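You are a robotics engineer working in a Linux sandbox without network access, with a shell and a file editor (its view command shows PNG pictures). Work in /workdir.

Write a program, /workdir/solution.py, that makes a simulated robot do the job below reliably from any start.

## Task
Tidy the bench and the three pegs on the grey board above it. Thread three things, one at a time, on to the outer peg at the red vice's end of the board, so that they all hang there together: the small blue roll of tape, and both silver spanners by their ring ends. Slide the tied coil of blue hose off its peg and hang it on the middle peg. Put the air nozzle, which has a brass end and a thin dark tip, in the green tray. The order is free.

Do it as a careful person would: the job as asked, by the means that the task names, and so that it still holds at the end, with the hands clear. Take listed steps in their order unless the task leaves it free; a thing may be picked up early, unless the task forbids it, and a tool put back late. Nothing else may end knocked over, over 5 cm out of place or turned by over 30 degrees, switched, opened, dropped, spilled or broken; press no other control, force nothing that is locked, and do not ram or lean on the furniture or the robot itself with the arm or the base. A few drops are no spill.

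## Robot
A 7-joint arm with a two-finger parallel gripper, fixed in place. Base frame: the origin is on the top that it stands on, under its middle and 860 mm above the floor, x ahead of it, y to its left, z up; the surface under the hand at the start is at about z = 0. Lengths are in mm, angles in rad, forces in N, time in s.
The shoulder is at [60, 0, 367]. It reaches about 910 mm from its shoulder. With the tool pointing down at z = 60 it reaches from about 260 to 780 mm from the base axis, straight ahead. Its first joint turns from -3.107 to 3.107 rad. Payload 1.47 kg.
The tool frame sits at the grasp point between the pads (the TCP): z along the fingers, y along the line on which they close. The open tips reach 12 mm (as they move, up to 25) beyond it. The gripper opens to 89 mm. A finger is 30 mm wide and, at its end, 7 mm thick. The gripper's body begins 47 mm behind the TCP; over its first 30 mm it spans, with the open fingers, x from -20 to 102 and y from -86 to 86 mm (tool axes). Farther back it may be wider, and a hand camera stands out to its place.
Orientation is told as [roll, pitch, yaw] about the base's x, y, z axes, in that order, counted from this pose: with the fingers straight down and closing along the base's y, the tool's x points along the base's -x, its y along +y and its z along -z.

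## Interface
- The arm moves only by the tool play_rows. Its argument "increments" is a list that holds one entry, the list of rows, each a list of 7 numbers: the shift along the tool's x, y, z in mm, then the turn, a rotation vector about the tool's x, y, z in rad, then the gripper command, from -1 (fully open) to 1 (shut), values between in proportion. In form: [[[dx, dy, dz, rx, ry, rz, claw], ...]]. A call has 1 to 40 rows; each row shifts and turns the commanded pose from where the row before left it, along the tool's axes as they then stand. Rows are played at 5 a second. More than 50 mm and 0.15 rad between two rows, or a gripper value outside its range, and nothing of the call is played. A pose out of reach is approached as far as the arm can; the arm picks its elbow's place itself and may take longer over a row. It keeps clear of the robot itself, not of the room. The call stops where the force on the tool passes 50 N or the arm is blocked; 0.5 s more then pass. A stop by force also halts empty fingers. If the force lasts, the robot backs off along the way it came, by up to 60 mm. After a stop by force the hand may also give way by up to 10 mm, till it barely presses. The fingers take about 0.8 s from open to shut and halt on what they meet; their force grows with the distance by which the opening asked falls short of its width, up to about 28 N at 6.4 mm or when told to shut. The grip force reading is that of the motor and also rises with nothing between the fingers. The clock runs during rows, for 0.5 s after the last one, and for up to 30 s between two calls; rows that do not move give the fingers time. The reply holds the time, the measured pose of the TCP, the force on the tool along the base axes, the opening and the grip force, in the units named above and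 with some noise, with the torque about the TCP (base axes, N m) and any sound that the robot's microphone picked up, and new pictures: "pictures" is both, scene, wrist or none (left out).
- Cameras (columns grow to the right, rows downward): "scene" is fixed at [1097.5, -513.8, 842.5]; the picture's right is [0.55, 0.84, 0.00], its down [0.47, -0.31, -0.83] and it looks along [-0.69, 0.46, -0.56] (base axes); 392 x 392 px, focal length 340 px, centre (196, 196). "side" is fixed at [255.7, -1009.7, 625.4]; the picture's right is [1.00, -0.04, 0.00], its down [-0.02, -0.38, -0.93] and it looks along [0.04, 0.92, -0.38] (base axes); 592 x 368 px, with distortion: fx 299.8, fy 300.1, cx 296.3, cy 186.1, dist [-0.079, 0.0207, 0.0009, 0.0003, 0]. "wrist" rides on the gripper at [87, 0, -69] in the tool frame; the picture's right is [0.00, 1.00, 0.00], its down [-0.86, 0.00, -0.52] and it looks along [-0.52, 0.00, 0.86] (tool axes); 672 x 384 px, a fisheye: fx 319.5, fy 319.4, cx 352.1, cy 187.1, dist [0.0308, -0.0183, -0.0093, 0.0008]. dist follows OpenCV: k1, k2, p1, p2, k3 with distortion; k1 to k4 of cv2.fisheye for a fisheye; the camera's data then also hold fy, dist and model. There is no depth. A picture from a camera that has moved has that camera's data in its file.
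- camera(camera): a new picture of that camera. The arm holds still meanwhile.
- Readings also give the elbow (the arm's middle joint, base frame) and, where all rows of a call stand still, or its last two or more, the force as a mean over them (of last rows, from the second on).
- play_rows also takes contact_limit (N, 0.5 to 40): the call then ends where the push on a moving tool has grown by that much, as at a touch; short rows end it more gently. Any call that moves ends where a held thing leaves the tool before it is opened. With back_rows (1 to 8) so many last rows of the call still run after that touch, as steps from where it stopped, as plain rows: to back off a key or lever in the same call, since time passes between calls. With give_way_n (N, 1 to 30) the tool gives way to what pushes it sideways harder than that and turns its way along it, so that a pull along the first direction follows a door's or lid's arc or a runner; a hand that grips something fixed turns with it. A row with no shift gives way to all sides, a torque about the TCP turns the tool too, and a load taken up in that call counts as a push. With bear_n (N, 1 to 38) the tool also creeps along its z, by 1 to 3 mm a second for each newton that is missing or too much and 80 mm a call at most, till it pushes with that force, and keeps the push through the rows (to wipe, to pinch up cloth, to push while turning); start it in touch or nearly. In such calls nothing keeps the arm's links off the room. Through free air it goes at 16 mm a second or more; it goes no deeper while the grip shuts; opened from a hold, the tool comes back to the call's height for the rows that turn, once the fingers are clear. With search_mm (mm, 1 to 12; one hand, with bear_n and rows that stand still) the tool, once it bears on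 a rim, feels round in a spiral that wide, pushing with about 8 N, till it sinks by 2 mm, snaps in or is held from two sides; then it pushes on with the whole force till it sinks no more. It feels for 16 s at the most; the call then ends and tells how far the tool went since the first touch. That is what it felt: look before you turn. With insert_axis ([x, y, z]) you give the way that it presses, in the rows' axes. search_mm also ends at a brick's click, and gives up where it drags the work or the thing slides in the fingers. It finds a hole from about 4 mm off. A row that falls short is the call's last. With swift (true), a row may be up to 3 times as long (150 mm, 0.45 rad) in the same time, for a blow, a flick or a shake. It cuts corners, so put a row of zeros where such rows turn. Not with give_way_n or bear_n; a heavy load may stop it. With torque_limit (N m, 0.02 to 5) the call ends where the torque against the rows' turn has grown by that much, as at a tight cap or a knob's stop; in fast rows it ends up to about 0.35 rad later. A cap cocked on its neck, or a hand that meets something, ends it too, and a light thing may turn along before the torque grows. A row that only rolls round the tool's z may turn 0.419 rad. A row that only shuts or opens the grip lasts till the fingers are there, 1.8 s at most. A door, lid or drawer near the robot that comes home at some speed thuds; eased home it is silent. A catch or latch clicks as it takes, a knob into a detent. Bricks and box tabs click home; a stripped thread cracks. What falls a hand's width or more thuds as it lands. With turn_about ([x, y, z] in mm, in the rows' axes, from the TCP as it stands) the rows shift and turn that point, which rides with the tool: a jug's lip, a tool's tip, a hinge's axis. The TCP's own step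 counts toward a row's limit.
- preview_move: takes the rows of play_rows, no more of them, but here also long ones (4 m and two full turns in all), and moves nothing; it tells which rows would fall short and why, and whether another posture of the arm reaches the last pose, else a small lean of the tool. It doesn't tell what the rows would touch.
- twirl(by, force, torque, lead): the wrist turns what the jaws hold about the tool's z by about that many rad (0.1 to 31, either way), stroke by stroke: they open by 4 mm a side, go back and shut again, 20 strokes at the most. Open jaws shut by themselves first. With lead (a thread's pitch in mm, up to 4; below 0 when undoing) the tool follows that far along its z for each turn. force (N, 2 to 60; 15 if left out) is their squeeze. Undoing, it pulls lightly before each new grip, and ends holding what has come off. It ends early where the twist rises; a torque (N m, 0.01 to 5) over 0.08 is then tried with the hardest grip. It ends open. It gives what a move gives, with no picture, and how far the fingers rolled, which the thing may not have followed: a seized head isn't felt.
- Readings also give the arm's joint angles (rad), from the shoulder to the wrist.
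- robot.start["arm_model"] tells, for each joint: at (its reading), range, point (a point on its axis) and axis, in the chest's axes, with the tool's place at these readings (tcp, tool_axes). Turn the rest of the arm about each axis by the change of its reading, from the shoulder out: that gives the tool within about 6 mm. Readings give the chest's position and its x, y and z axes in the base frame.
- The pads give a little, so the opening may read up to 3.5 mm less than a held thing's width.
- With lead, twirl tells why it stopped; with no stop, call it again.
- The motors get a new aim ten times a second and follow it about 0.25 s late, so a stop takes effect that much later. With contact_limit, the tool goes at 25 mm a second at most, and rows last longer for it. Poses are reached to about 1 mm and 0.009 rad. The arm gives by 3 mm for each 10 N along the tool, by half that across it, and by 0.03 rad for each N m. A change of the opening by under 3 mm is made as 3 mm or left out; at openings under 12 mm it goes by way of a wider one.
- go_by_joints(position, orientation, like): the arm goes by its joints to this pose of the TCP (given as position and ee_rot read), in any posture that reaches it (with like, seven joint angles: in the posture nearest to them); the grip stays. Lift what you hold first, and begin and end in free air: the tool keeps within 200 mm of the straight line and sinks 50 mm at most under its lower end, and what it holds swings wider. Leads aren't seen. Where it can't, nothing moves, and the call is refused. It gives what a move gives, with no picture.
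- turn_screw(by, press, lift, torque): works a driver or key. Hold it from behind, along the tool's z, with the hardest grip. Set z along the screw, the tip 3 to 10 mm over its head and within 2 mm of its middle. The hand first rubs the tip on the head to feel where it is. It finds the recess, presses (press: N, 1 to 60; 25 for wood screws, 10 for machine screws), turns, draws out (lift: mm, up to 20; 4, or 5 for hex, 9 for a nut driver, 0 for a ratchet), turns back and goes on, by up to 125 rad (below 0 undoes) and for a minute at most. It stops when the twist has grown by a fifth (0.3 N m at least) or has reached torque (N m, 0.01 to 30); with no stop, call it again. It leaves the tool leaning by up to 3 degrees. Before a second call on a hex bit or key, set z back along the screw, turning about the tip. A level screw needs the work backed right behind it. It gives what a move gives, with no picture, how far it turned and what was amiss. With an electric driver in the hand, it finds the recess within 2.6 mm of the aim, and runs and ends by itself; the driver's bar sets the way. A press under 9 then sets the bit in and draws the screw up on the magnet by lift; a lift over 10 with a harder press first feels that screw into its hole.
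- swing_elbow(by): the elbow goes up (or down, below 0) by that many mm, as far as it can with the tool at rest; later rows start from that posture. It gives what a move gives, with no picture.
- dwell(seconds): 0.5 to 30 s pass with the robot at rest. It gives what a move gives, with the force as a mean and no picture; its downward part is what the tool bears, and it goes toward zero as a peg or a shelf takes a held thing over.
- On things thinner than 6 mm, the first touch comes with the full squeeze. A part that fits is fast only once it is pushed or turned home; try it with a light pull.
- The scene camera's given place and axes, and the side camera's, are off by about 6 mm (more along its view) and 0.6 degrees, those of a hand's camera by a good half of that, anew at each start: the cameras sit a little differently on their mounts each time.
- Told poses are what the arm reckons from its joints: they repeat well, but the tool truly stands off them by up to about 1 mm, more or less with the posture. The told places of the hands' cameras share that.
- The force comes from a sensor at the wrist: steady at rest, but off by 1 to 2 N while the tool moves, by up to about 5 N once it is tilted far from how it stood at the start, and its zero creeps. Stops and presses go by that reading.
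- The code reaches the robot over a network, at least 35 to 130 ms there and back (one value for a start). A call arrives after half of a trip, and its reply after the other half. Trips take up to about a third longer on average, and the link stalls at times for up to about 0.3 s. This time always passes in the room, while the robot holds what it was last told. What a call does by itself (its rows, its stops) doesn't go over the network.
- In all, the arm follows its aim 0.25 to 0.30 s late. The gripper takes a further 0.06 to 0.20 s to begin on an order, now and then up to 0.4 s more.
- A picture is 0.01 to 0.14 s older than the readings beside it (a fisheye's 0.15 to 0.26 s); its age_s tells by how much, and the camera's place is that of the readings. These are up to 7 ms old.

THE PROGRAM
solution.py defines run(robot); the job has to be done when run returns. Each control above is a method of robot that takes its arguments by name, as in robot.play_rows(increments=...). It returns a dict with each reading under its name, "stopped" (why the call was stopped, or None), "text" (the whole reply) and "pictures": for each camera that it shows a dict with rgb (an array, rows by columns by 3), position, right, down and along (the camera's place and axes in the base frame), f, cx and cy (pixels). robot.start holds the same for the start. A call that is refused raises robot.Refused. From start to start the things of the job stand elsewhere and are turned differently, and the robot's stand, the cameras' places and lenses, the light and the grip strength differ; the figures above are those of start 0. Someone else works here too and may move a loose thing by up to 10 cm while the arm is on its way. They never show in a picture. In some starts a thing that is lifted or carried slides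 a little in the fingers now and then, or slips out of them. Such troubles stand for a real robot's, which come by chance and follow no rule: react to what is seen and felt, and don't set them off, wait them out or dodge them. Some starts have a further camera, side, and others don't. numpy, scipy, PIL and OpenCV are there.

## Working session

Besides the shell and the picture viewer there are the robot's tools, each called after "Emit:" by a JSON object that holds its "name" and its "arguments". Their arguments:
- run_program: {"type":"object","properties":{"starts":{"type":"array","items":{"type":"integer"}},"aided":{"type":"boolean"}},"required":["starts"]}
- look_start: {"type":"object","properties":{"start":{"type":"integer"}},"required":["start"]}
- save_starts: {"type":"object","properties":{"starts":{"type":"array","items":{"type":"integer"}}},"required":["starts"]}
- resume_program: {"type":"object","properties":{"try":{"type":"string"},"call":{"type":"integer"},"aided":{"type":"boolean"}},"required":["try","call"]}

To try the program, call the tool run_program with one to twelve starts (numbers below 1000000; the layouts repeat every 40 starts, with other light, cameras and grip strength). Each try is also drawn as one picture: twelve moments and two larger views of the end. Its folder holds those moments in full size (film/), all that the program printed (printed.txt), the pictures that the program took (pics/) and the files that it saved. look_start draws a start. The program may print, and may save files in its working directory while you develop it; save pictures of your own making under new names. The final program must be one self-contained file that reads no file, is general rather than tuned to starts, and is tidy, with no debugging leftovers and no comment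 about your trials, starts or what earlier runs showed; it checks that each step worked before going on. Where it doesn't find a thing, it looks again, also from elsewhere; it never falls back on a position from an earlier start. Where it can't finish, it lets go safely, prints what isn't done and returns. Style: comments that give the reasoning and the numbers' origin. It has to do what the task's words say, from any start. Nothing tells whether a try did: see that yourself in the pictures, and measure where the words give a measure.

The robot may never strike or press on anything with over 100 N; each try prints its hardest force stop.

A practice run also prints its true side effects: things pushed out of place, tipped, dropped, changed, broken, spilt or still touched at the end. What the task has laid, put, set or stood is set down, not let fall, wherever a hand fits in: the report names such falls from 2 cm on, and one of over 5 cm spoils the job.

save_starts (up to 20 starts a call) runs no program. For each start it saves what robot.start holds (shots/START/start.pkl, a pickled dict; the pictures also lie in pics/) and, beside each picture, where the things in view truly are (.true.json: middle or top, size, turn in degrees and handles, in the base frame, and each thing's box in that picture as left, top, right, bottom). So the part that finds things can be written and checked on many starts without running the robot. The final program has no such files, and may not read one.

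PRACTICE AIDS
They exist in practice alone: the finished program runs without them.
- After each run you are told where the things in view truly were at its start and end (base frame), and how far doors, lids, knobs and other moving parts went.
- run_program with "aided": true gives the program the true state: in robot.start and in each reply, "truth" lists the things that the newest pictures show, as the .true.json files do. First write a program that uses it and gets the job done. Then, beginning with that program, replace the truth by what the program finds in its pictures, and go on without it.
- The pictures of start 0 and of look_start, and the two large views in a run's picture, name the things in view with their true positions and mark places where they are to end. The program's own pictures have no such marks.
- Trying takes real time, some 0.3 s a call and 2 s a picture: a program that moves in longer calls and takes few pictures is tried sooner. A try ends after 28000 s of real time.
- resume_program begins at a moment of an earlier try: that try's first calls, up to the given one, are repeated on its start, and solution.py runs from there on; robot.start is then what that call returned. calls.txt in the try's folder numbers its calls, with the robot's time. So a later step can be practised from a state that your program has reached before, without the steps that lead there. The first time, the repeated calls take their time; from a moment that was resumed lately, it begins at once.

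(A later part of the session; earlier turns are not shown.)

```bash
cd /workdir && sed -n 261,700p src/80_job.py
```

```text
                    self.scan()

    def look_round(self, point, enough):
        """Looks down at a place of the bench, from up to three sides, till enough() says so."""
        outward, looks = bearing(point - self.arm.model.shoulder), 0
        for back, aside in ((0, 0), (150, 0), (100, 170), (100, -170), (250, 100), (250, -100), (330, 0), (-150, 0)):
            place = point * [1, 1, 0] + turn(UP * outward) @ [-back, aside, 420]
            pitch = 70 * DEG - np.arctan2(back, 420)
            if any(self.visit(camera_pose(place, outward + yaw * DEG, pitch)) for yaw in (0, 50, -50)):
                self.scan()
                looks += 1
                if enough() or looks == 3:
                    break

    def locate(self, kind):
        """The next thing of that kind to take; if none is known, it is looked for.

        One that has fallen may lie partly on something, where it is a poor likeness of itself. That will
        do if nothing better turns up on the whole bench and two views show it in the same place.
        """
        self.glimpses[kind] = []
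        if not self.seen[kind] and kind in self.lost_at:
            self.look_round(self.lost_at[kind], lambda: self.seen[kind])
        while not self.seen[kind]:
            pairs = itertools.combinations(sorted(self.glimpses[kind], key=lambda thing: -thing.score), 2)
            twice = [a for a, b in pairs if a.distance(b.place) < 6]
            if twice and self.searches[kind]:
                self.seen[kind] = twice[:1]
            elif self.searches[kind] < 2:
                self.survey(lambda: self.seen[kind], 22 * DEG * self.searches[kind])
                self.searches[kind] += not self.seen[kind]
            else:
                raise Missing(f"no {kind.name} is to be seen on the bench")
        return self.seen[kind][0]

    def spot(self, view, kind):
        """Finds the next thing to take again, which may have been moved by 10 cm; notes and gives it, or None."""
        self.bench.add(view)
        was = self.seen[kind].pop(0)
        self.lost_at[kind] = was.place
        found = [thing for thing in self.bench.find(view, kind, self.fell_at[kind], was.place, 130)
                 if thing.sure or thing.distance(was.place) < 10]  # in its old place, a part will do
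        if not found:
            return None
        thing = min(found, key=lambda thing: thing.distance(was.place))
        self.forget(kind, thing)
        self.seen[kind].insert(0, thing)
        return thing

    def clutter(self, without=None):
        """The gaps of spheres to what stands on the bench, but for that thing."""
        known = [thing for things in self.seen.values() for thing in things]
        unknown = self.bench.clutter(known)
        return lambda centres, radii: np.minimum.reduce(
            [unknown(centres)] + [gaps_to(thing, centres) for thing in known if thing is not without]) - radii

    def aim(self, way, kind, allowed, hidden):
        """Looks, and corrects a way to where its thing lies now; False if that is far off.

        If more than that share of the thing is hidden, the picture cannot tell and the way stays.
        """
        view, was = self.eye.look(), self.seen[kind][0]
        if 1 - in_sight(view, was.points).mean() > hidden:
            return True
        now = self.spot(view, kind)
        if now is None or now.shape is not was.shape:
            return False
        change = displacement(was.shape, was.frame, now.frame)
        if now.distance(was.place) > allowed or abs(bearing(change[1][:, 0])) > 8 * DEG:
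            return False
        way.path[1:] = [compose(change, pose) for pose in way.path[1:]]
        return True

    def come_to(self, kind, plan):
        """Goes down to just above a thing, on one of the ways that plan(thing, tight) gives with their room.

        Someone may move the thing meanwhile, so it is looked at from the top of the way and again from close by.
        """
        for _ in range(7):
            thing = self.locate(kind)
            tight = any(thing.distance(place) < 100 for place in self.studied)
            ways, room = plan(thing, tight)
            if not tight and (not ways or ways[0].crowded > 1.5 or any(map(ways[0].passes, self.blocked))):
                self.studied.append(thing.place)  # more views cut the clutter down to its true size
                self.look_round(thing.place, lambda: False)
                continue
            if not ways:  # it may be a look-alike; if not, the next search finds it again
                self.forget(kind, thing)
            way = self.begin(ways, room)
            if self.aim(way, kind, 6, hidden=0.4):
                if not self.shape:
                    self.arm.set_opening(way.opening)
                self.arm.go(way.path[1:2], step=10, contact_limit=5)
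                if self.aim(way, kind, 9, hidden=0.6):
                    return way
                self.arm.go(way.path[:1], step=15)
                if not self.seen[kind]:
                    self.blocked.append(way.path[-1])
        raise Failed(f"the {kind.name} was never where it had been seen")

    def settle(self, path, sink=0.0):
        """Follows a path down till it touches, which is expected sink below its end; gives how much higher it was."""
        arm = self.arm
        if not (arm.follow(path[:-1] + [moved(path[-1], (9 - sink) * UP)], step=6, contact_limit=4)
                or arm.touch(-30 * UP, 1.5, 2.5)):
            raise Failed("nothing was felt where the bench should be")
        return arm.pose[0][2] - path[-1][0][2] + sink

    def holds(self):
        return bool(self.shape) and WIDTHS[self.shape][0] < self.arm.opening < WIDTHS[self.shape][1]

    def let_go(self, opening):
        super().let_go(opening)
        self.shape = self.held = None

    def check_grip(self):
        """Looks how the held thing sits in the fingers now; True if the picture showed it."""
        view = self.eye.look()
        if not self.holds():
            raise Failed(f"the {self.shape.name} has slipped out of the fingers")
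        if self.shape is SPANNER:
            score, held = fit_ring(view, self.held)
        else:
            score, frame = refine(view, self.shape, compose(view.pose, self.held), 16)
            held = compose(invert(view.pose), frame)
        sure = score > (SURE_OF_RING if self.shape is SPANNER else self.shape.sure)
        if sure:
            self.held, self.arm.load = held, carried(self.shape, held)
        return sure

    def awkwardness(self, place):
        """The arm is most at ease about 450 mm from its shoulder."""
        return abs(np.linalg.norm((place - self.arm.model.shoulder)[:2]) - 450) / 100

    def useful_pushes(self, thing, clutter, tight):
        """The ways to rake, shove or topple a thing that leave it on the bench, with the cost of where they take it."""
        shape, frame = thing.shape, thing.frame
        if thing.stands or shape is TAPE:
            ways = ways_to_topple(shape, frame, self.board, tight) if thing.stands else ()
        else:
            ways = itertools.chain(ways_to_rake(shape, frame, self.board, tight),
                                   ways_to_shove(shape, frame, self.board) if tight else ())
        inland = self.bench.from_edge(thing.points).mean()
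        for way in ways:
            draw = 75 * unit(way.path[-1][0] - way.path[-2][0])
            swept = np.array([thing.points + share * draw for share in (0.3, 0.65, 1)])
            way.cost += 2 * (self.awkwardness(thing.place + draw) - self.awkwardness(thing.place))
            way.cost += crowding(clutter, swept, shape.spheres[:, 3])
            left = self.bench.from_edge(swept[-1])
            if left.min() > 25 or left.mean() > inland + 30:  # one that juts over the edge need only come further in
                yield way

    def spares_tray(self, kind, way):
        """Whether no wall of the tray is under or between the fingers: it would be dragged or lifted along."""
        trays = [tray for tray in self.seen[TRAY] if tray.distance(way.path[-1][0]) < 300]
        if not trays:
            return True
        narrowest = way.opening if way.held is None else WIDTHS[kind][0]
        hand = np.vstack([hand_spheres(opening) for opening in np.linspace(narrowest, way.opening, 4)])
        centres = np.array([placed(pose, hand[:, :3]) for pose in through(way.path[1:], 15, 1.0)])
        return all((gaps_to(tray, centres) - hand[:, 3]).min() > 0.5 for tray in trays)

    def push(self, kind, way):
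        """Goes down behind a thing, makes the last stroke of the way, and looks where that has left the thing."""
        arm, draw = self.arm, way.path[-1][0] - way.path[-2][0]
        if self.seen[kind][0].stands:
            arm.go(way.path[2:-1], step=5, contact_limit=4)
        elif self.settle(way.path[2:-1]) > 4:
            raise Failed(f"the fingers came down on something behind the {kind.name}")
        arm.follow([moved(arm.pose, 1.5 * UP)])
        if arm.touch(draw, 5, 6):
            self.blocked.append(arm.pose)
        arm.go([moved(arm.pose, 25 * UP - 5 * unit(draw)), *way.path[1::-1]], step=12, contact_limit=8)
        self.way, was = None, self.seen[kind].pop(0).place
        self.look_round(was + draw, lambda: any(thing.distance(was) < 150 for thing in self.seen[kind]))

    def grip(self, shape, way):
        arm = self.arm
        self.missed.append(self.seen[shape][0].place)  # till the fingers have it
        # The fingertips move forward as they close; open, they touch the bench that much lower.
        sink = 1 - (tip_reach(np.mean(WIDTHS[shape])) - tip_reach(way.opening)) * way.path[-1][1][2, 2]
        if self.settle(way.path[2:], sink) > 11:  # it may lie on a rag or in the tray
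            raise Failed(f"the fingers came down on something beside the {shape.name}")
        arm.follow([moved(arm.pose, max(sink, 1) * UP)])
        if not WIDTHS[shape][0] < arm.shut() < WIDTHS[shape][1]:
            raise Failed(f"the fingers stand {arm.opening:.0f} mm apart, so they have not got the {shape.name}")
        self.missed.pop()
        self.bench.vacate(self.seen[shape].pop(0))
        self.shape, self.held, arm.load = shape, way.held, carried(shape, way.held)
        arm.go(way.path[-2:0:-1], step=8, contact_limit=8)
        self.check_grip()
        arm.go(way.path[:1], step=15)

    def set_down(self, way, leeway):
        """Lowers the held thing and lets it go, unless it meets something more than leeway too early."""
        if self.settle(way.path[2:]) > leeway:
            raise Failed(f"the {self.shape.name} met something before it was down")
        self.seen[self.shape].insert(0, Thing(self.shape, 0.0, way.frame))
        self.let_go(way.opening)
        self.arm.go(way.path[-2::-1], step=15)

    def lay_aside(self):
        """Lays the held thing where there is room to grip it in any way."""
        shape, room = self.shape, self.room(low=True)
        frames = [(self.awkwardness(place), lying(place, yaw * DEG)) for yaw in range(0, 360, 45)
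                  for place in sorted(self.bench.free_places(shape.radius + 15), key=self.awkwardness)[:32:2]]
        way = self.begin(self.choose(ways_to_put(shape, self.held, frames, self.board), room, self.clutter()), room)
        self.arm.go(way.path[1:2], step=10, contact_limit=5)
        self.set_down(way, 35)  # it may have pivoted in the fingers, so that one end hangs low

    def take(self, shape, sequels):
        """Takes a thing up in a grip for which sequels(its frame in the tool's) gives a way to go on.

        Where it lies too awkwardly for that, it is first raked into the open, or gripped anyhow and laid there.
        """
        room, known = self.room(low=True), {}

        def surcharge(way):
            if not way.fit:
                return 0
            key = way.held[0].tobytes() + way.held[1].tobytes()
            if key not in known:
                known[key] = sequels(way.held)
            way.fit = bool(known[key])
            return min(known[key][0].cost, DETOUR - 0.5) if way.fit else DETOUR

        def plan(thing, tight):
            self.arm.set_opening(OPEN)
            clutter = self.clutter(thing)
            ways = [] if thing.stands else list(ways_to_grip(shape, thing.frame, self.board, tight))
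            for way in ways:  # each miss makes it likelier that something unseen lies against it
                way.cost += 2.5 * sum(thing.distance(place) < 15 for place in self.missed)
            ways = [way for way in ways + list(self.useful_pushes(thing, clutter, tight)) if self.spares_tray(shape, way)]
            for way in ways:  # the fingertips have to feel the bench, so they should not come down beyond its edge
                tips = placed(way.path[-2 if way.held is None else -1], [0, 0, tip_reach(way.opening)])
                way.cost += DETOUR * (not self.bench.from_edge(tips))
            return self.choose(ways, room, clutter, surcharge), room

        for _ in range(4):
            way = self.come_to(shape, plan)
            if way.held is None:
                self.push(shape, way)
                continue
            self.grip(shape, way)
            if way.fit:
                return
            self.lay_aside()
        raise Failed(f"the {shape.name} cannot be gripped as it has to be")

    def ways_into_tray(self, tray, held, tight=False, clutter=None, enough=1):
        def room(centres, radii):
            return np.minimum(self.room(low=True)(centres, radii), gaps_to(tray, centres) - radii)

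        ways = ways_to_put(NOZZLE, held, places_in_tray(tray.frame), self.board, tight)
        return self.choose(ways, room, clutter, enough=enough), room

    def nozzle_in_tray(self):
        """Looks whether the nozzle lies in the tray, with both its ends inside the walls."""
        self.seen[NOZZLE] = []
        self.look_round(self.locate(TRAY).place, lambda: self.seen[NOZZLE])
        tray = invert(self.locate(TRAY).frame)
        ends = [placed(compose(tray, nozzle.frame), [[-45, 0, 0], [45, 0, 0]]) for nozzle in self.seen[NOZZLE]]
        return any((tray_outline(end[:, 0], end[:, 1]) < 0).all() for end in ends)

    def tidy_nozzle(self):
        """One that has merely fallen into the tray is taken up and set down properly."""
        if self.nozzle_laid and self.nozzle_in_tray():
            return
        self.nozzle_laid, tray = False, self.locate(TRAY)
        self.take(NOZZLE, lambda held: self.ways_into_tray(tray, held)[0])
        way = self.come_to(TRAY, lambda tray, tight: self.ways_into_tray(tray, self.held, tight, self.clutter(), 5))
        self.check_grip()
        way.path[1:] = [compose(compose(pose, way.held), invert(self.held)) for pose in way.path[1:]]
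        self.set_down(way, 12)  # on the tray's rim it would touch 27 mm early
        self.nozzle_laid = True
        if not self.nozzle_in_tray():
            raise Failed("the nozzle is not seen in the tray")


class Job(BenchWorker):
    """Threads things on to the peg, and sees the whole job through."""

    def __init__(self, robot):
        super().__init__(robot)
        self.peg = None                       # the index of the peg at the vice's end
        self.hung = dict.fromkeys(TO_HANG, 0)
        self.counted = True                   # whether the peg has been looked at since the hand was there

    def choose_peg(self):
        if self.bench.vice[1] is None:
            self.survey(lambda: self.bench.vice[1] is not None, 22 * DEG)
        if self.bench.vice[1] is None:
            raise Missing("the red vice is not to be seen")
        peg = 2 if (self.bench.vice[1] - self.board.bends[1]) @ self.board.across > 0 else 0
        if peg == 0:  # the other one was measured when the board was found
            self.measure_peg(peg)
        self.peg = peg

    def ways_to_hang(self, shape, held, depth, enough=1):
        """The ways on to the peg; those that start well back over the bench and lean back are preferred."""
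        hand, hole = hand_spheres(WIDTHS[shape][1] + 10), hole_in(shape, held)
        rolls = (0, 12, -12) if shape is SPANNER else (0, 25, -25, 60, -60)
        ways = []
        for roll, back, lean in itertools.product(rolls, (190, 130, 75), (14, 7, 0)):
            course = (self.board.bends[self.peg], self.board.into, depth, roll * DEG, back, lean)
            ways.append(Way(abs(roll) / 10 + (190 - back) / 50 + (14 - lean) / 4, threading(hole, *course), hand,
                            course=course, opening=WIDTHS[shape][1] + 14))
        return self.choose(ways, self.room(near=True), enough=enough)

    def thread(self, depth):
        """Leads the held thing on to the peg and lowers it till it rests there."""
        arm, shape, bend, into = self.arm, self.shape, self.board.bends[self.peg], self.board.into
        way = self.begin(self.ways_to_hang(shape, self.held, depth, 3), self.room(near=True))
        play = (RING_RADII if shape is SPANNER else TAPE_RADII)[0] - ROD_RADIUS
        self.counted = False
        for _ in range(3):
            if not self.check_grip() and shape is SPANNER:
                raise Failed("the spanner's ring is not to be seen in the hand")
            hole = hole_in(shape, self.held)
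            way.path[1:] = threading(hole, *way.course)[1:]
            arm.go(way.path[1:2], step=15)
            arm.go(way.path[2:3], step=5, contact_limit=4)
            arm.follow(way.path[3:], step=2.5, angle=0.05, contact_limit=3)
            # Well past the bend, it may stop at what hangs there. It is round the rod if it cannot
            # sink by more than its play.
            if self.holds() and (compose(arm.pose, hole)[0] - bend) @ into > 10:
                if arm.touch(-(play + 6) * UP, 1.0, 2) and self.holds():
                    return
            if not self.holds():
                self.back_off()
                raise Failed(f"the {shape.name} has slipped out of the fingers")
            arm.retrace(way.path, step=4, angle=0.06, contact_limit=12)
        raise Failed(f"the {shape.name} does not go on to the peg")

    def look_at_peg(self):
        """Counts what hangs on the peg; a count other than the expected one has to show twice."""
        bend, into, counts = self.board.bends[self.peg], self.board.into, []
        outer = np.sign(np.cross(into, UP) @ (bend - self.board.bends[1]))
        for aside in (42, -42, 34, -34):
            azimuth = bearing(into) + outer * aside * DEG
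            place = bend + 30 * into - 210 * heading(azimuth)
            if any(self.visit(camera_pose(place, azimuth, pitch * DEG)) for pitch in (-8, 0)):
                view = self.eye.look()
                counts.append({SPANNER: spanners_hanging(view, bend, into), TAPE: tape_hanging(view, bend, into)})
                if counts[-1] == self.hung or counts[-1] in counts[:-1]:
                    self.hung = counts[-1]
                    break
        for shape, wanted in TO_HANG.items():  # what still shows on the bench does not hang
            if self.hung[shape] + len(self.seen[shape]) > wanted:
                places, self.seen[shape] = [thing.place for thing in self.seen[shape]], []
                for place in places:
                    self.look_round(place, lambda: True)
                plain = sum(thing.score > shape.sure + 0.1 for thing in self.seen[shape])
                self.hung[shape] = min(self.hung[shape], max(wanted - plain, 0))
        self.counted = True

    def hang(self, shape, wanted):
        """Sees to it that so many things of that shape hang on the peg."""
        if self.peg is None:
            self.choose_peg()
        if not self.counted:
            self.look_at_peg()
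        if self.hung[shape] >= wanted:
            return
        # Each thing goes 4 mm before the last; the first stays clear of the peg's flange, and the tape
        # goes no deeper than keeps the peg's tip out of the palm.
        back = ROD_LENGTH - 13 - sum(n * (other.thickness + 4) for other, n in self.hung.items())
        depth = min(back - shape.thickness / 2, 34 if shape is TAPE else ROD_LENGTH)
        self.take(shape, lambda held: self.ways_to_hang(shape, held, depth))
        self.thread(depth)
        self.let_go(self.way.opening)
        self.hung[shape] += 1
        self.back_off()
        self.arm.retrace(self.way.path, step=10)
        self.look_at_peg()
        if self.hung[shape] < wanted:
            raise Failed(f"the {shape.name} is not seen on the peg")

    def recover(self):
        """After a failed step: backs out into free air, lays down what is held, looks for what has fallen."""
        arm, way = self.arm, self.way
        arm.rest()
        fallen, place = None if self.holds() else self.shape, arm.pose[0]
        if way and not fallen:
            self.blocked.append(arm.pose)
        if not self.holds() and arm.claw > 0.99:
            self.let_go(way.opening if way else OPEN)
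        if way:
            arm.retrace(way.path, step=8, contact_limit=15)
            self.way = None
        if self.holds():
            self.lay_aside()
        if fallen:
            self.lost_at[fallen] = self.fell_at[fallen] = place
            known, self.searches[fallen] = len(self.seen[fallen]), 0
            self.look_round(place, lambda: len(self.seen[fallen]) > known)

    def attempt(self, step, *arguments):
        """Tries a step, again after a failure; gives None, or why it could not be done."""
        patience, deadline = 18, self.arm.reading["time"] + 1200  # a step takes about 100 s
        while patience > 0 and self.arm.reading["time"] < deadline:
            try:
                if self.way or self.shape:
                    self.recover()
                step(*arguments)
                self.way = None
                return None
            except Missing as failure:
                return str(failure)
            except (Failed, self.arm.robot.Refused) as failure:
                reason = str(failure)
                patience -= 1 if self.shape and not self.holds() else 3  # a slip is only bad luck
        return reason

    def work(self):
        """Does each step, then goes over them again, as each looks first whether it is done and still holds."""
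        no_board = self.attempt(self.find_board)
        steps = {"the coil on the middle peg": (self.move_coil,), "the nozzle in the tray": (self.tidy_nozzle,),
                 "a spanner on the peg": (self.hang, SPANNER, 1), "both spanners on the peg": (self.hang, SPANNER, 2),
                 "the tape on the peg": (self.hang, TAPE, 1)}
        for _ in range(2):
            undone = {}
            for goal, (step, *arguments) in steps.items():
                if step == self.tidy_nozzle and not any(self.seen.values()):
                    self.attempt(self.survey, lambda: len(self.seen[SPANNER]) > 1 and all(self.seen.values()))
                undone[goal] = step != self.tidy_nozzle and no_board or self.attempt(step, *arguments)
            self.counted = self.peg is None
        self.attempt(lambda: None)  # backs out and lays down, should the last step have failed
        for goal, reason in undone.items():
            if reason:
                print(f"Not done: {goal} ({reason})")


def run(robot):
    Job(robot).work()
```

```bash
cd /workdir && cat dev/hook.py dev/v.py dev/resume.py dev/case.py dev/mk.sh dev/ed.py dev/rep.py dev/st.py; ls; ls -d runs/035* 2>/dev/null; ls runs/035_start205 tries/035_start205 2>/dev/null
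```

```text
# ---- DEV HOOKS
import pickle, sys, time, traceback
np.set_printoptions(suppress=True, precision=1, linewidth=200)
_views=[]; _stack=[]; _J=[None]
def _say(*a): print('%6.1f'%(_J[0].arm.reading.get('time',0) if _J[0] else 0),' '*len(_stack),*a,flush=True)
def _short(x):
    if isinstance(x,Shape): return x.name
    if isinstance(x,Thing): return '%s%.2f %s/%.0f'%('^'*(x.stands),x.score,x.place[:2],bearing(x.frame[1][:,0])/DEG)
    if isinstance(x,Way): return 'Way(%.1f cr%.1f end=%s z=%s x%.0f n=%d%s)'%(x.cost,x.crowded,x.path[-1][0],np.round(x.path[-1][1][:,2]*100),bearing(x.path[-1][1][:,0])/DEG,len(x.path),' back%d/%d'%x.course[-2:] if hasattr(x,'course') else ' RAKE' if getattr(x,'held',0) is None else ' unfit' if getattr(x,'fit',1)==False else '')
    if isinstance(x,tuple) and len(x)==2 and isinstance(x[1],np.ndarray) and x[1].shape==(3,3): return '%s/%.0f'%(x[0],bearing(x[1][:,0])/DEG)
    if isinstance(x,(tuple,list)): return '['+' '.join(_short(y) for y in x[:3])+']'
    if callable(x) or isinstance(x,(View,dict)) or hasattr(x,'__next__'): return ''
    if isinstance(x,float): return '%.2f'%x
    return str(x)
def _wrap(cls,name,args=True,pre=False):
    f=getattr(cls,name) if cls else globals()[name]
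    def g(*a,**k):
        s=name+'('+(' '.join(_short(x) for x in a[1 if cls else 0:]) if args else '')+')'
        if pre: _say('>',s)
        _stack.append(name); t=time.process_time()
        try: r=f(*a,**k)
        except Exception as e:
            _stack.pop(); _say('!',s,repr(e)); raise
        _stack.pop(); t=time.process_time()-t
        if not pre or r is not None: _say(s,'=',_short(r),'cpu%.0f'%t if t>3 else '')
        return r
    setattr(cls,name,g) if cls else globals().__setitem__(name,g)
_look=Eye.look
def look(self):
    v=_look(self); _views.append(dict(tag='/'.join(_stack),picture=v.picture,pose=v.pose,opening=v.opening,mount=self.mount,gains=self.gains,held=_J[0].held,truth=self.arm.reading.get('truth'),time=self.arm.reading['time'],board=_J[0].board and (_J[0].board.bends.copy(),_J[0].board.into))); return v
Eye.look=look
_play=Arm.play
def play(self,rows,**o):
    r=_play(self,rows,**o)
    if r: _say('stop:',r[:70],'F',self.force,'at',self.pose[0])
    return r
Arm.play=play
_swing=Arm.swing
def swing(self,goal):
    a=self.joints
    if len(self.load):
        P=self.model.forward(np.linspace(a,goal,12))[0]; _say('carry dq %.1f risk mean %.2f max %.2f zmax %.0f'%(np.abs(goal-a).max(),self.risk(P).mean(),self.risk(P).max(),P[:,2].max()))
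    try: return _swing(self,goal)
    finally:
        if np.abs(self.joints-goal).max()>0.25: _say('SWING from',a.round(2).tolist(),'to',goal.round(2).tolist(),'got',self.joints.round(2).tolist(),self.pose[0])
Arm.swing=swing
_init=Job.__init__
def init(self,robot): _J[0]=self; _init(self,robot)
Job.__init__=init
for n in 'find_board measure_peg move_coil survey take push tidy_nozzle hang lay_aside recover thread choose_peg'.split():
    if hasattr(Job,n): _wrap(Job,n,pre=True)
for n in 'settle look_at_coil nozzle_in_tray'.split(): _wrap(Job,n)
for n in 'begin'.split(): _wrap(Job,n,False)
for n in 'fit_ring spanners_hanging tape_hanging'.split():
    if n in globals(): _wrap(None,n,False)
_fit=fit_pegs
def fit_pegs(*a):
    r=_fit(*a); _say('pegs',r[0].tolist() and np.round(r[0],1).tolist(),'%.1f'%(bearing(r[1])/DEG),'mount',r[2][:3],np.round(r[2][3:]/DEG,2).tolist(),[np.round(m,1).tolist() for m in r[3]]); return r
_cg=Job.check_grip
def check_grip(self):
    h=self.held; r=_cg(self); _say('grip',self.shape.name,r,'w',self.arm.opening,'moved',self.held[0]-h[0],turn_between(h[1],self.held[1])/DEG); return r
Job.check_grip=check_grip
_sp=Job.spot
def spot(self,v,kind):
    was=self.seen[kind][0]; r=_sp(self,v,kind); _say('spot',kind.name,_short(was),'->',_short(r)); return r
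Job.spot=spot
_lr=Job.look_round
def look_round(self,*a):
    _lr(self,*a); _say('round',a[0],{k.name:[_short(t) for t in v] for k,v in self.seen.items()})
Job.look_round=look_round
_sv=Job.survey
def survey(self,*a):
    _sv(self,*a); _say('seen',{k.name:[_short(t) for t in v] for k,v in self.seen.items()},'vice',self.bench.vice)
Job.survey=survey
import builtins,io
_out=io.StringIO()
def print(*a,**k): builtins.print(*a,file=_out)
_run=run
def run(robot):
    try: _run(robot)
    except Exception: print('CRASH',traceback.format_exc()[-900:])
    finally:
        pickle.dump(_views,open('views.pkl','wb')); _say('END views',len(_views),'cpu %.0f'%time.process_time())
        open('log.txt','w').write(_out.getvalue())
        L=_out.getvalue().splitlines()
        builtins.print('\n'.join(l[:170] for l in L if 'CRASH' in l or (' ! ' in l and not any(l[l.index('Fail') if 'Fail' in l else 0:]==m[m.index('Fail') if 'Fail' in m else 0:] and l[:6]==m[:6] for m in L[:L.index(l)])) or 'END' in l or 'ot done' in l)[-900:])
exec(open('/workdir/dev/common.py').read())
class Lazy:
    def __init__(s,D): s.D=D
    def __len__(s): return len(s.D)
    def __getitem__(s,i):
        if isinstance(i,slice): return Lazy(s.D[i])
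        d=s.D[i]; v=View(d['picture'],d['pose'],d['opening'],d['mount'],d['gains']); v.d=d; v.tag=d['tag']; return v
    def at(s,t): return s[min(range(len(s.D)),key=lambda i:abs(s.D[i]['time']-t))]
def views(run):
    D=pickle.load(open(glob.glob(f'/workdir/runs/{run}/views.pkl')[0],'rb'))
    if 'gains' not in D[0]:
        g=white_balance(D[0]['picture'],D[0]['pose'],D[0]['opening'])
        for d in D: d['gains']=g
    return Lazy(D)
def label(im,t):
    im=np.ascontiguousarray(np.clip(im,0,255).astype(np.uint8)); cv2.putText(im,t,(4,16),0,0.55,(255,255,0),1); return im
if __name__=='__main__' and sys.argv[0].endswith('/v.py'):
    V=views(sys.argv[1])
    if len(sys.argv)==2: print(' '.join('%d:%s@%.0f'%(i,v.tag.split('/')[-1],v.d['time']) for i,v in enumerate(V)))
    else: save('/workdir/dev/a.png',[label(V[int(i)].rgb*1.2,i+' '+V[int(i)].tag) for i in sys.argv[4:]],int(sys.argv[2]),float(sys.argv[3]))

# ---- RESUME SHIM
def _resume(robot):
    import glob,re
    now=robot.start['time']; TRY,N=CASES[min(CASES,key=lambda t:abs(t-now))]
    V=[v for v in pickle.load(open(f'/workdir/runs/{TRY}/views.pkl','rb')) if v['time']<=now+0.01]
    class P:
        start=pickle.load(open(f'/workdir/shots/{N}/start.pkl','rb'))
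        def __getattr__(self,k): return getattr(robot,k)
    J=Job(P()); J.arm.reading=robot.start; J.eye.mount=V[-1]['mount']; J.board=Board(*V[-1]['board']); J.peg=2
    J.arm.claw=float(np.clip(1-2*J.arm.opening/OPEN,-1,1))
    for v in V:
        view=View(v['picture'],v['pose'],v['opening'],v['mount'],v['gains'])
        if v['held'] is None and not v['tag'].startswith(('find_board','move_coil')) and v['tag']!='hang':
            J.bench.add(view)
            if v['tag']=='survey':
                for t in J.bench.find(view,TRAY,None):
                    if t.score>max([0.55]+[o.score for o in J.seen[TRAY]]): J.seen[TRAY]=[t]
    for a,b in zip(V,V[1:]):
        if a['held'] is None and b['held'] is not None:
            view=View(a['picture'],a['pose'],a['opening'],a['mount'],a['gains'])
            c=[t for k in (SPANNER,TAPE,NOZZLE) for t in find_shape(view,k,b['pose'][0],90,in_sight)]
            if c: J.bench.vacate(max(c,key=lambda t:t.score))
    SCRIPT(J,N)
_run=_resume
CASES={756.4:('024_start62',62),717.8:('024_start46',46),807.0:('024_start72',72)}
def SCRIPT(J,N):
    kind,hung,at={62:(TAPE,2,[491,302,286]),46:(TAPE,2,[360,-76,213]),72:(SPANNER,1,[469,451,485])}[N]
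    J.hung[SPANNER]=hung; J.lost_at[kind]=J.fell_at[kind]=np.array(at,float)
    r=J.attempt(J.hang,kind,TO_HANG[kind]); _say('RESULT',r)
    if r: print('Not done',r)
cd /workdir; if [ "$1" = final ]; then cat src/*.py > solution.py; else cat src/*.py dev/hook.py > solution.py; fi; python3 -m py_compile solution.py && wc -l solution.py
def sub(f,a,b,n=1):
    f='/workdir/src/'+f if '/' not in f else f
    s=open(f).read(); assert s.count(a)>=1,(f,a); open(f,'w').write(s.replace(a,b) if n==0 else s.replace(a,b,n))
def cut(f,a,b,new):
    f='/workdir/src/'+f if '/' not in f else f
    s=open(f).read(); i=s.index(a); j=s.index(b,i+1) if b else len(s); open(f,'w').write(s[:i]+new+s[j:])
import sys,glob,re
for f in sorted(glob.glob('/workdir/runs/%s_*/log.txt'%sys.argv[1])):
    L=open(f).read().splitlines(); out=[]; last=None
    for l in L:
        if ' ! ' in l:
            k=(l[:6],l[l.index('(',l.index('!')+2):].split(') ',1)[-1])
            if l[:6]!=last: out.append(re.sub(r'\s+',' ',l)[:110])
            last=l[:6]
        elif re.search(r'RAKE\) $|unfit\) $|> lay_aside|Not done|CRASH|grip spanner False|grip tape False|-> None',l): out.append(re.sub(r'\s+',' ',l)[:100])
    print(f.split('/')[-2],L[-1].split()[0],'swings',sum('SWING' in l for l in L)); [print('    ',o) for o in out[:int(sys.argv[2]) if len(sys.argv)>2 else 12]]
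# state(run(s), t): a Job as it stood at that time
exec(open('/workdir/dev/v.py').read())
exec(open('/workdir/dev/plan_test.py').read().split("if __name__")[0].split("\n",1)[1])
def state(N,*runs):
    r=R(); r.start=start(N); J=Job(r); J.peg=2
    for run,t in runs:
        for v in views(run):
            if v.d['time']<=t:
                if v.d['board']: J.board=Board(*v.d['board'])
                if v.d['held'] is None and not v.tag.startswith(('find_board','move_coil')) and v.tag!='hang': J.bench.add(v)
    return J
__pycache__
dev
pics
runs
shots
solution.py
src
start0
runs/035_start201
runs/035_start202
runs/035_start203
runs/035_start204
runs/035_start205
runs/035_start207
runs/035_start208
runs/035_start209
runs/035_start210
runs/035_start211
runs/035_start212
runs/035_start213
runs/035_start205:
calls.txt
film.png
log.txt
printed.txt
solution.py
```

```bash
cd /workdir && cat runs/035_start205/log.txt | cut -c1-200 | sed -n 1,200p; head -3 runs/035_start205/calls.txt; sed -n 176,200p runs/035_start205/calls.txt | cut -c1-260
```

```text
   0.0  > find_board()
  31.4   pegs [[411.8, 551.2, 462.5], [570.5, 548.5, 463.9]] 89.0 mount [-0. -0.  0.] [0.0, 0.0, -0.0] [[0.5, 0.5], [0.2, 0.2]]
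  31.4   > measure_peg(2 [ ])
  69.7    pegs [[409.4, 548.8, 459.4], [569.4, 548.5, 460.2]] 89.9 mount [-2.8  0.2 -1.9] [0.51, -0.12, 0.01] [[0.0, 0.5, 0.3, 1.0, 0.3, 0.9], [0.3, 0.0, 0.3, 0.2, 0.2, 0.1, 0.3, 0.3, 0.3]]
  69.7  > move_coil()
  84.6   look_at_coil() = 0 
  89.5   begin() = Way(0.0 cr0.0 end=[464.6 464.2 379.6] z=[ -1. 100.   0.] x0 n=8) 
 118.2   stop: stopped in row 12: the force on the tool changed by as much as was ask F [-0.2  0.   0.3] at [459.2 581.1 379.3]
 128.4   look_at_coil() = 1 
 128.4  > survey()
 187.1  seen {'spanner': ['0.95 [545.6  48.8]/24', '0.91 [249.7  65.3]/-119'], 'tape': ['0.82 [ 410.4 -121.6]/0'], 'nozzle': ['0.91 [778.1 303.4]/-134'], 'tray': ['0.88 [735.2 -51.4]/68']} vice (np.fl
 187.1  > tidy_nozzle()
 187.1   > take(nozzle )
 234.9    round [778.1 303.4   0. ] {'spanner': ['0.95 [545.6  48.8]/24', '0.91 [249.7  65.3]/-119'], 'tape': ['0.82 [ 410.4 -121.6]/0'], 'nozzle': ['0.97 [777.  303.4]/-135'], 'tray': ['0.88 [735.2 -
 258.0    begin() = Way(5.5 cr8.1 end=[762.4 299.1  27.3] z=[ 76.  35. -54.] x25 n=3) 
 258.8    spot nozzle 0.97 [777.  303.4]/-135 -> 0.97 [777.6 302.9]/-135
 271.8    spot nozzle 0.97 [777.6 302.9]/-135 -> 0.96 [778.4 302.9]/-136
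 278.3     stop: stopped in row 9: the force on the tool changed by as much as was aske F [-0.2  0.3  0.5] at [763.5 299.2  25.9]
 278.3    settle([[763.8 298.7  27.3]/24] 1.37) = -0.05 
 285.8    grip nozzle True w 12.8 moved [-0.6 -0.1 -0.9] [ 0.  -0.   0.2]
 289.7    carry dq 0.7 risk mean 0.06 max 0.09 zmax 524
 295.5    carry dq 1.2 risk mean 0.11 max 0.27 zmax 524
 302.1   begin() = Way(1.8 cr0.1 end=[726. -56.  40.] z=[ 67.  33. -67.] x26 n=3) 
 313.3   grip nozzle True w 12.8 moved [ 0.1 -0.3  0.2] [ 0.  -0.  -1.2]
 319.6    stop: stopped in row 12: the force on the tool changed by as much as was ask F [-0.2  0.5 -0.8] at [726.6 -56.7  34.6]
 319.6   settle([[726.1 -56.6  40.1]/27]) = -5.45 
 331.3    round [735.2 -51.4   0. ] {'spanner': ['0.96 [545.   49.8]/24', '0.91 [249.7  65.3]/-119'], 'tape': ['0.82 [ 410.4 -121.6]/0'], 'nozzle': ['0.84 [735.4 -51.2]/-153'], 'tray': ['0.88 [735.2 -
 331.3   nozzle_in_tray() = True cpu4
 331.3  > hang(spanner 1)
 331.3   > choose_peg()
 331.3   > take(spanner )
 340.9    begin() = Way(0.0 cr0.0 end=[563.2  58.   26.3] z=[   0.    0. -100.] x24 n=3) 
 341.8    spot spanner 0.96 [545.   49.8]/24 -> 0.91 [545.5  49.7]/24
 354.6    spot spanner 0.91 [545.5  49.7]/24 -> 0.93 [545.2  48.7]/24
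 361.5     stop: stopped in row 8: the force on the tool changed by as much as was aske F [0.1 0.4 0.5] at [563.4  57.1  24.7]
 361.5    settle([[563.4  56.8  26.3]/24] 1.53) = -0.03 
 368.7    fit_ring() = [0.81 [-20.4   0.   25.2]/0] 
 368.7    grip spanner True w 13.2 moved [-0.4  0.  -1.1] [0. 3. 0.]
 372.5   > thread(52.50)
 372.5     carry dq 1.8 risk mean 0.02 max 0.04 zmax 521
 381.3     SWING from [-0.58, 0.05, 0.69, 2.06, 0.02, 0.92, -0.34] to [-0.5, 0.22, 0.69, 1.87, 1.65, 1.15, -2.12] got [-0.53, 0.18, 0.7, 1.92, 1.29, 1.09, -1.72] [593.7 258.5 448.7]
 381.3    ! begin() Failed('the held thing left the tool; the commanded pose is now the measured one')
 381.3   ! thread(52.50) Failed('the held thing left the tool; the commanded pose is now the measured one')
 381.3  ! hang(spanner 1) Failed('the held thing left the tool; the commanded pose is now the measured one')
 381.3  > recover()
 391.4   round [593.7 258.5 448.6] {'spanner': ['0.92 [622.9 377. ]/102', '0.91 [249.7  65.3]/-119'], 'tape': ['0.82 [ 410.4 -121.6]/0'], 'nozzle': ['0.84 [735.4 -51.2]/-153'], 'tray': ['0.88 [735.2 -
 391.4  > hang(spanner 1)
 391.4   > take(spanner )
 407.4    begin() = Way(0.3 cr0.0 end=[618.7 396.6  26.3] z=[   0.    0. -100.] x102 n=3) 
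 408.3    spot spanner 0.92 [622.9 377. ]/102 -> 0.90 [623.1 376.3]/102
 422.6    spot spanner 0.90 [623.1 376.3]/102 -> 0.93 [624.  375.5]/102
 430.0     stop: stopped in row 8: the force on the tool changed by as much as was aske F [-0.2  0.   0.5] at [620.  395.1  24.8]
 430.0    settle([[619.8 395.   26.3]/102] 1.53) = 0.07 
 437.9    fit_ring() = [0.79 [-20.8  -0.8  25.2]/0] 
 437.9    grip spanner True w 13.2 moved [-0.8 -0.8 -1.1] [0. 3. 0.]
 442.1   > thread(52.50)
 442.1     carry dq 1.2 risk mean 0.02 max 0.02 zmax 441
 450.2     carry dq 0.6 risk mean 0.02 max 0.05 zmax 477
 451.6     SWING from [-0.68, 0.22, 0.48, 1.83, 1.13, 1.34, -2.0] to [-0.32, 0.44, 0.63, 1.91, 1.77, 1.41, -2.36] got [-0.62, 0.28, 0.55, 1.85, 1.28, 1.35, -2.09] [612.2 159.1 448.1]
 451.6    ! begin() Failed('the held thing left the tool; the commanded pose is now the measured one')
 451.6   ! thread(52.50) Failed('the held thing left the tool; the commanded pose is now the measured one')
 451.6  ! hang(spanner 1) Failed('the held thing left the tool; the commanded pose is now the measured one')
 451.6  > recover()
 462.4   round [612.3 158.6 448.1] {'spanner': ['0.91 [249.7  65.3]/-119', '0.91 [627.  332.9]/90'], 'tape': ['0.82 [ 410.4 -121.6]/0'], 'nozzle': ['0.84 [735.4 -51.2]/-153'], 'tray': ['0.88 [735.2 -5
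 462.4  > hang(spanner 1)
 462.4   > take(spanner )
 484.5    begin() = Way(0.6 cr0.0 end=[240.1  47.8  26.3] z=[   0.    0. -100.] x-119 n=5) 
 485.4    spot spanner 0.91 [249.7  65.3]/-119 -> 0.94 [251.7  65.5]/-118
 499.6    spot spanner 0.94 [251.7  65.5]/-118 -> 0.84 [251.5  65.1]/-120
 510.6     stop: stopped in row 8: the force on the tool changed by as much as was aske F [-0.1  0.3  0.8] at [242.6  47.4  25. ]
 510.6    settle([[311.6  46.6  52.3]/-120 [241.6  47.7  52.3]/-120 [241.6  47.7  26.3]/-120] 1.53) = 0.27 
 520.7    fit_ring() = [0.78 [-20.4  -0.4  26.3]/0] 
 520.7    grip spanner True w 13.2 moved [-0.4 -0.4  0. ] [0. 0. 0.]
 522.9    stop: stopped in row 7: the held thing left the tool; the commanded pose is  F [ 0.1 -0.1  0.2] at [310.7  47.4 194.9]
 522.9   ! take(spanner ) Failed('stopped in row 7: the held thing left the tool; the commanded pose is now the measured one')
 522.9  ! hang(spanner 1) Failed('stopped in row 7: the held thing left the tool; the commanded pose is now the measured one')
 522.9  > recover()
 543.9   round [310.8  47.3 194.9] {'spanner': ['0.91 [627.  332.9]/90', '0.88 [321.2  61.4]/-112'], 'tape': ['0.83 [ 410.2 -123.4]/0'], 'nozzle': ['0.84 [735.4 -51.2]/-153'], 'tray': ['0.88 [735.2 -5
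 543.9  > hang(spanner 1)
 543.9   > take(spanner )
 564.9    begin() = Way(0.0 cr0.0 end=[627.1 352.9  26.3] z=[   0.    0. -100.] x90 n=3) 
 565.8    spot spanner 0.91 [627.  332.9]/90 -> 0.94 [628.5 332.2]/90
 579.3    spot spanner 0.94 [628.5 332.2]/90 -> 0.92 [629.1 331.5]/90
 586.7     stop: stopped in row 8: the force on the tool changed by as much as was aske F [0.3 0.  0.1] at [629.8 351.6  24.7]
 586.7    settle([[629.2 351.5  26.3]/90] 1.53) = -0.03 
 593.9    fit_ring() = [0.88 [-20.6  -0.4  25.2]/0] 
 593.9    grip spanner True w 13.2 moved [-0.6 -0.4 -1.1] [0. 3. 0.]
 597.7   > thread(52.50)
 597.7     carry dq 0.8 risk mean 0.03 max 0.03 zmax 545
 602.5     carry dq 0.8 risk mean 0.04 max 0.05 zmax 545
 607.7    begin() = Way(0.0 cr0.0 end=[569.8 579.2 405. ] z=[  0. 100.   5.] x-90 n=12 back190/14) 
 608.6    fit_ring() = [0.79 [-18.9  -0.6  26.6]/0] 
 608.6    grip spanner True w 13.2 moved [ 1.7 -0.2  1.4] [ 0. -4.  0.]
 626.5    stop: stopped in row 4: the force on the tool changed by as much as was aske F [0.2 0.1 0.2] at [570.2 579.7 404.8]
 651.7   spanners_hanging() = 1 
 651.7   tape_hanging() = 0 
 651.7  > hang(spanner 2)
 651.7   > take(spanner )
 668.2    begin() = Way(0.0 cr0.0 end=[313.7  42.9  26.3] z=[   0.    0. -100.] x-112 n=3) 
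 669.0    spot spanner 0.88 [321.2  61.4]/-112 -> 0.95 [322.6  62. ]/-112
 683.1    spot spanner 0.95 [322.6  62. ]/-112 -> 0.94 [322.1  62.3]/-112
 691.1     stop: stopped in row 8: the force on the tool changed by as much as was aske F [0.2 0.1 0.3] at [314.9  44.2  24.5]
 691.1    settle([[314.4  43.8  26.3]/-112] 1.53) = -0.23 
 699.5    fit_ring() = [0.80 [-18.8  -0.6  26.3]/0] 
 699.5    grip spanner True w 13.2 moved [ 1.2 -0.6  0. ] [0. 0. 0.]
 702.2    stop: stopped in row 10: the held thing left the tool; the commanded pose is F [-0.1 -0.2 -0.5] at [314.   43.5 238.8]
 702.2   ! take(spanner ) Failed('stopped in row 10: the held thing left the tool; the commanded pose is now the measured one')
 702.2  ! hang(spanner 2) Failed('stopped in row 10: the held thing left the tool; the commanded pose is now the measured one')
 702.2  > recover()
 716.6   round [314.   43.4 238.8] {'spanner': ['0.89 [328.6  57.8]/-97'], 'tape': ['0.84 [ 410.4 -123.7]/0'], 'nozzle': ['0.84 [735.4 -51.2]/-153'], 'tray': ['0.88 [735.2 -51.4]/68']}
 716.6  > hang(spanner 2)
 716.6   > take(spanner )
 732.4    begin() = Way(0.0 cr0.0 end=[326.   38.   26.3] z=[   0.    0. -100.] x-97 n=3) 
 733.2    spot spanner 0.89 [328.6  57.8]/-97 -> 0.95 [329.8  58.4]/-97
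 747.8    spot spanner 0.95 [329.8  58.4]/-97 -> 0.95 [329.2  58.3]/-98
 756.1     stop: stopped in row 8: the force on the tool changed by as much as was aske F [-0.1  0.7  0.8] at [325.4  39.6  24.6]
 756.1    settle([[326.5  38.5  26.3]/-98] 1.53) = -0.13 
 764.0    fit_ring() = [0.78 [-18.4  -0.2  26.3]/0] 
 764.0    grip spanner True w 13.2 moved [ 1.6 -0.2  0. ] [0. 0. 0.]
 767.9    stop: stopped in row 15: the held thing left the tool; the commanded pose is F [ 0.5  0.2 -0.1] at [326.4  38.5 318.6]
 767.9   ! take(spanner ) Failed('stopped in row 15: the held thing left the tool; the commanded pose is now the measured one')
 767.9  ! hang(spanner 2) Failed('stopped in row 15: the held thing left the tool; the commanded pose is now the measured one')
 767.9  > recover()
 779.5   round [326.4  38.5 318.7] {'spanner': ['0.89 [335.2  52.8]/-72'], 'tape': ['0.84 [ 410.1 -123.1]/0'], 'nozzle': ['0.84 [735.4 -51.2]/-153'], 'tray': ['0.88 [735.2 -51.4]/68']}
 779.5  > hang(spanner 2)
 779.5   > take(spanner )
 794.4    begin() = Way(0.0 cr0.0 end=[341.4  33.8  26.3] z=[   0.    0. -100.] x-72 n=3) 
 795.3    spot spanner 0.89 [335.2  52.8]/-72 -> 0.92 [336.1  53.7]/-72
 808.8    spot spanner 0.92 [336.1  53.7]/-72 -> 0.95 [335.3  53.3]/-72
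 816.3     stop: stopped in row 8: the force on the tool changed by as much as was aske F [-0.2 -0.1  0.8] at [341.   34.8  24.4]
 816.3    settle([[341.5  34.3  26.3]/-72] 1.53) = -0.33 
 823.5    fit_ring() = [0.70 [-18.6  -0.4  26.3]/0] 
 823.5    grip spanner True w 13.2 moved [ 1.4 -0.4  0. ] [0. 0. 0.]
 827.3   > thread(39.50)
 827.3     carry dq 2.9 risk mean 0.02 max 0.05 zmax 482
 843.8     SWING from [1.77, -0.51, -1.15, 2.26, 2.5, -1.23, -0.95] to [0.67, 0.39, -0.53, 1.93, 2.02, 1.71, -2.24] got [0.8, 0.27, -0.6, 1.97, 2.09, 1.32, -2.07] [610.4 343.2 480.8]
 843.8    ! begin() Failed('the held thing left the tool; the commanded pose is now the measured one')
 843.8   ! thread(39.50) Failed('the held thing left the tool; the commanded pose is now the measured one')
 843.8  ! hang(spanner 2) Failed('the held thing left the tool; the commanded pose is now the measured one')
 843.8  > recover()
 854.6   round [610.4 343.2 480.8] {'spanner': ['0.90 [528.7 226.2]/-146'], 'tape': ['0.84 [ 410.1 -123.1]/0'], 'nozzle': ['0.84 [735.4 -51.2]/-153'], 'tray': ['0.88 [735.2 -51.4]/68']}
 854.6  > hang(spanner 2)
 854.6   > take(spanner )
 875.9    begin() = Way(0.0 cr0.0 end=[512.2 214.9  26.3] z=[   0.    0. -100.] x-146 n=3) 
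 876.8    spot spanner 0.90 [528.7 226.2]/-146 -> 0.93 [532.  226.3]/-146
 890.3    spot spanner 0.93 [532.  226.3]/-146 -> 0.94 [532.3 226.2]/-146
 897.6     stop: stopped in row 8: the force on the tool changed by as much as was aske F [0.  0.6 0.4] at [516.  215.1  24.6]
 897.6    settle([[515.7 214.9  26.3]/-146] 1.53) = -0.13 
 905.5    fit_ring() = [0.84 [-18.2  -1.   26.3]/0] 
 905.5    grip spanner True w 13.2 moved [ 1.8 -1.   0. ] [0. 0. 0.]
 909.3   > thread(39.50)
 909.3     carry dq 3.8 risk mean 0.01 max 0.03 zmax 415
 930.6     carry dq 1.5 risk mean 0.02 max 0.04 zmax 477
 940.0    begin() = Way(1.2 cr0.0 end=[582.1 566.2 405.4] z=[  0. 100.   0.] x180 n=12 back190/14) 
 940.9    fit_ring() = [0.77 [-18.1  -0.2  26.6]/0] 
 940.9    grip spanner True w 13.2 moved [0.1 0.8 0.3] [ 0. -1.  0.]
 958.7    stop: stopped in row 7: the force on the tool changed by as much as was aske F [-0.2  0.1  0.4] at [582.  565.1 402.1]
 982.4   spanners_hanging() = 2 
 982.4   tape_hanging() = 0 
 982.4  > hang(tape 1)
 982.4   > take(tape )
 994.5    begin() = Way(0.0 cr0.0 end=[ 410.1 -123.1   22.2] z=[   0.    0. -100.] x80 n=3) 
 995.4    spot tape 0.84 [ 410.1 -123.1]/0 -> 0.83 [ 409.9 -124.4]/0
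1006.6    spot tape 0.83 [ 409.9 -124.4]/0 -> 0.87 [ 409.9 -124.7]/0
1012.3     stop: stopped in row 7: the force on the tool changed by as much as was aske F [ 0.4 -0.1  0.1] at [ 410.4 -125.4   15.2]
1012.3    settle([[ 409.9 -124.7   22.2]/80] 7.74) = 0.72 
1022.3    grip tape True w 60.8 moved [ 0.  -0.4  0. ] [0. 0. 0.]
1025.8   > thread(21.50)
1025.8     carry dq 0.5 risk mean 0.12 max 0.39 zmax 378
1029.3     carry dq 3.8 risk mean 0.03 max 0.05 zmax 532
1051.0    begin() = Way(1.2 cr0.0 end=[569.8 557.2 460.1] z=[  0. 100.  -0.] x-12 n=12 back130/14) 
1051.9    grip tape True w 60.0 moved [-3.3 -0.2  0. ] [ 0. -0.  0.]
1066.7    stop: stopped in row 17: the force on the tool changed by as much as was ask F [-0.1  0.   0. ] at [569.8 557.1 450. ]
1092.3   SWING from [0.74, 0.17, -0.8, 1.97, 0.73, -0.53, 1.21] to [1.86, 1.66, -1.56, 2.21, 0.21, -1.18, 1.56] got [1.74, 1.13, -1.17, 2.17, 0.18, -1.28, 0.92] [482.9 482.8 383.6]
1097.4   spanners_hanging() = 2 
1097.4   tape_hanging() = 1 
1097.4  > move_coil()
1118.5   look_at_coil() = 1 
1118.5  > tidy_nozzle()
1129.2    round [735.2 -51.4   0. ] {'spanner': [], 'tape': [], 'nozzle': ['0.84 [735.5 -51.2]/-153'], 'tray': ['0.88 [735.2 -51.4]/68']}
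1129.2   nozzle_in_tray() = True cpu5
1129.2  > hang(spanner 1)
1143.2   SWING from [0.26, 0.28, -0.37, 1.83, 0.16, 0.7, -0.1] to [-0.74, 0.02, 1.17, 2.16, 2.47, 0.45, 1.27] got [-0.34, 0.01, 0.77, 2.16, 2.47, 0.46, 1.28] [604.3 278.2 414.4]
1150.8   spanners_hanging() = 2 
1150.8   tape_hanging() = 1 
1150.8  > hang(spanner 2)
1150.8  > hang(tape 1)
1150.8  END views 76 cpu 210
1 0.9 s play_rows
2 2.6 s play_rows
3 3.9 s go_by_joints
176 372.5 s play_rows
177 374.3 s go_by_joints
178 375.4 s go_by_joints
179 376.4 s go_by_joints
180 377.5 s go_by_joints
181 378.6 s go_by_joints
182 379.6 s go_by_joints
183 380.7 s go_by_joints
184 381.3 s go_by_joints
185 382.2 s play_rows
186 384.1 s play_rows
187 385.5 s go_by_joints
188 386.8 s go_by_joints
189 388.0 s go_by_joints
190 389.3 s go_by_joints
191 390.5 s go_by_joints
192 391.4 s play_rows
193 399.8 s play_rows
194 403.8 s go_by_joints
195 405.0 s go_by_joints
196 406.2 s go_by_joints
197 407.4 s go_by_joints
198 408.3 s play_rows
199 411.3 s play_rows
200 421.7 s play_rows
```

```bash
cd /workdir && cp solution.py dev/solution_035.py && printf 'def run(robot):\n    print(robot.dwell(seconds=3)["text"][:400])\n' > solution.py && grep -n "" runs/035_start205/calls.txt | sed -n '205,300p' | awk -F'[: ]' '{printf "%s:%s:%s ", $2,$3,substr($5,1,2)}'
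```

```text
205:433.6:pl 206:437.0:pl 207:437.9:pl 208:442.1:pl 209:444.0:go 210:445.0:go 211:446.1:go 212:447.1:go 213:448.1:go 214:449.2:go 215:450.2:go 216:451.6:go 217:452.4:pl 218:454.1:pl 219:455.4:go 220:456.6:go 221:457.8:go 222:459.1:go 223:460.3:go 224:461.5:go 225:462.4:pl 226:470.9:pl 227:475.8:go 228:477.1:go 229:478.4:go 230:479.7:go 231:480.9:go 232:482.1:go 233:483.3:go 234:484.5:go 235:485.4:pl 236:489.2:pl 237:498.8:pl 238:499.6:pl 239:508.3:pl 240:510.6:pl 241:511.4:pl 242:513.6:pl 243:519.8:pl 244:520.7:pl 245:522.9:pl 246:523.7:pl 247:525.0:pl 248:530.6:pl 249:531.9:go 250:533.0:go 251:534.2:go 252:535.5:go 253:536.7:go 254:537.9:go 255:539.1:go 256:540.4:go 257:541.6:go 258:543.0:pl 259:543.9:pl 260:552.4:pl 261:556.4:go 262:557.6:go 263:558.8:go 264:560.0:go 265:561.2:go 266:562.4:go 267:563.6:go 268:564.9:go 269:565.8:pl 270:568.9:pl 271:578.5:pl 272:579.3:pl 273:584.5:pl 274:586.7:pl 275:587.5:pl 276:589.6:pl 277:593.0:pl 278:593.9:pl 279:597.7:pl 280:599.3:go 281:600.4:go 282:601.5:go 283:602.5:go 284:603.5:go 285:604.6:go 286:605.6:go 287:606.7:go 288:607.7:go 289:608.6:pl 290:611.4:pl 291:613.4:pl 292:622.1:pl 293:625.1:pl 294:626.5:pl 295:627.7:pl 296:630.8:pl 297:632.5:go 298:633.8:go 299:635.8:go 300:636.9:go 
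```

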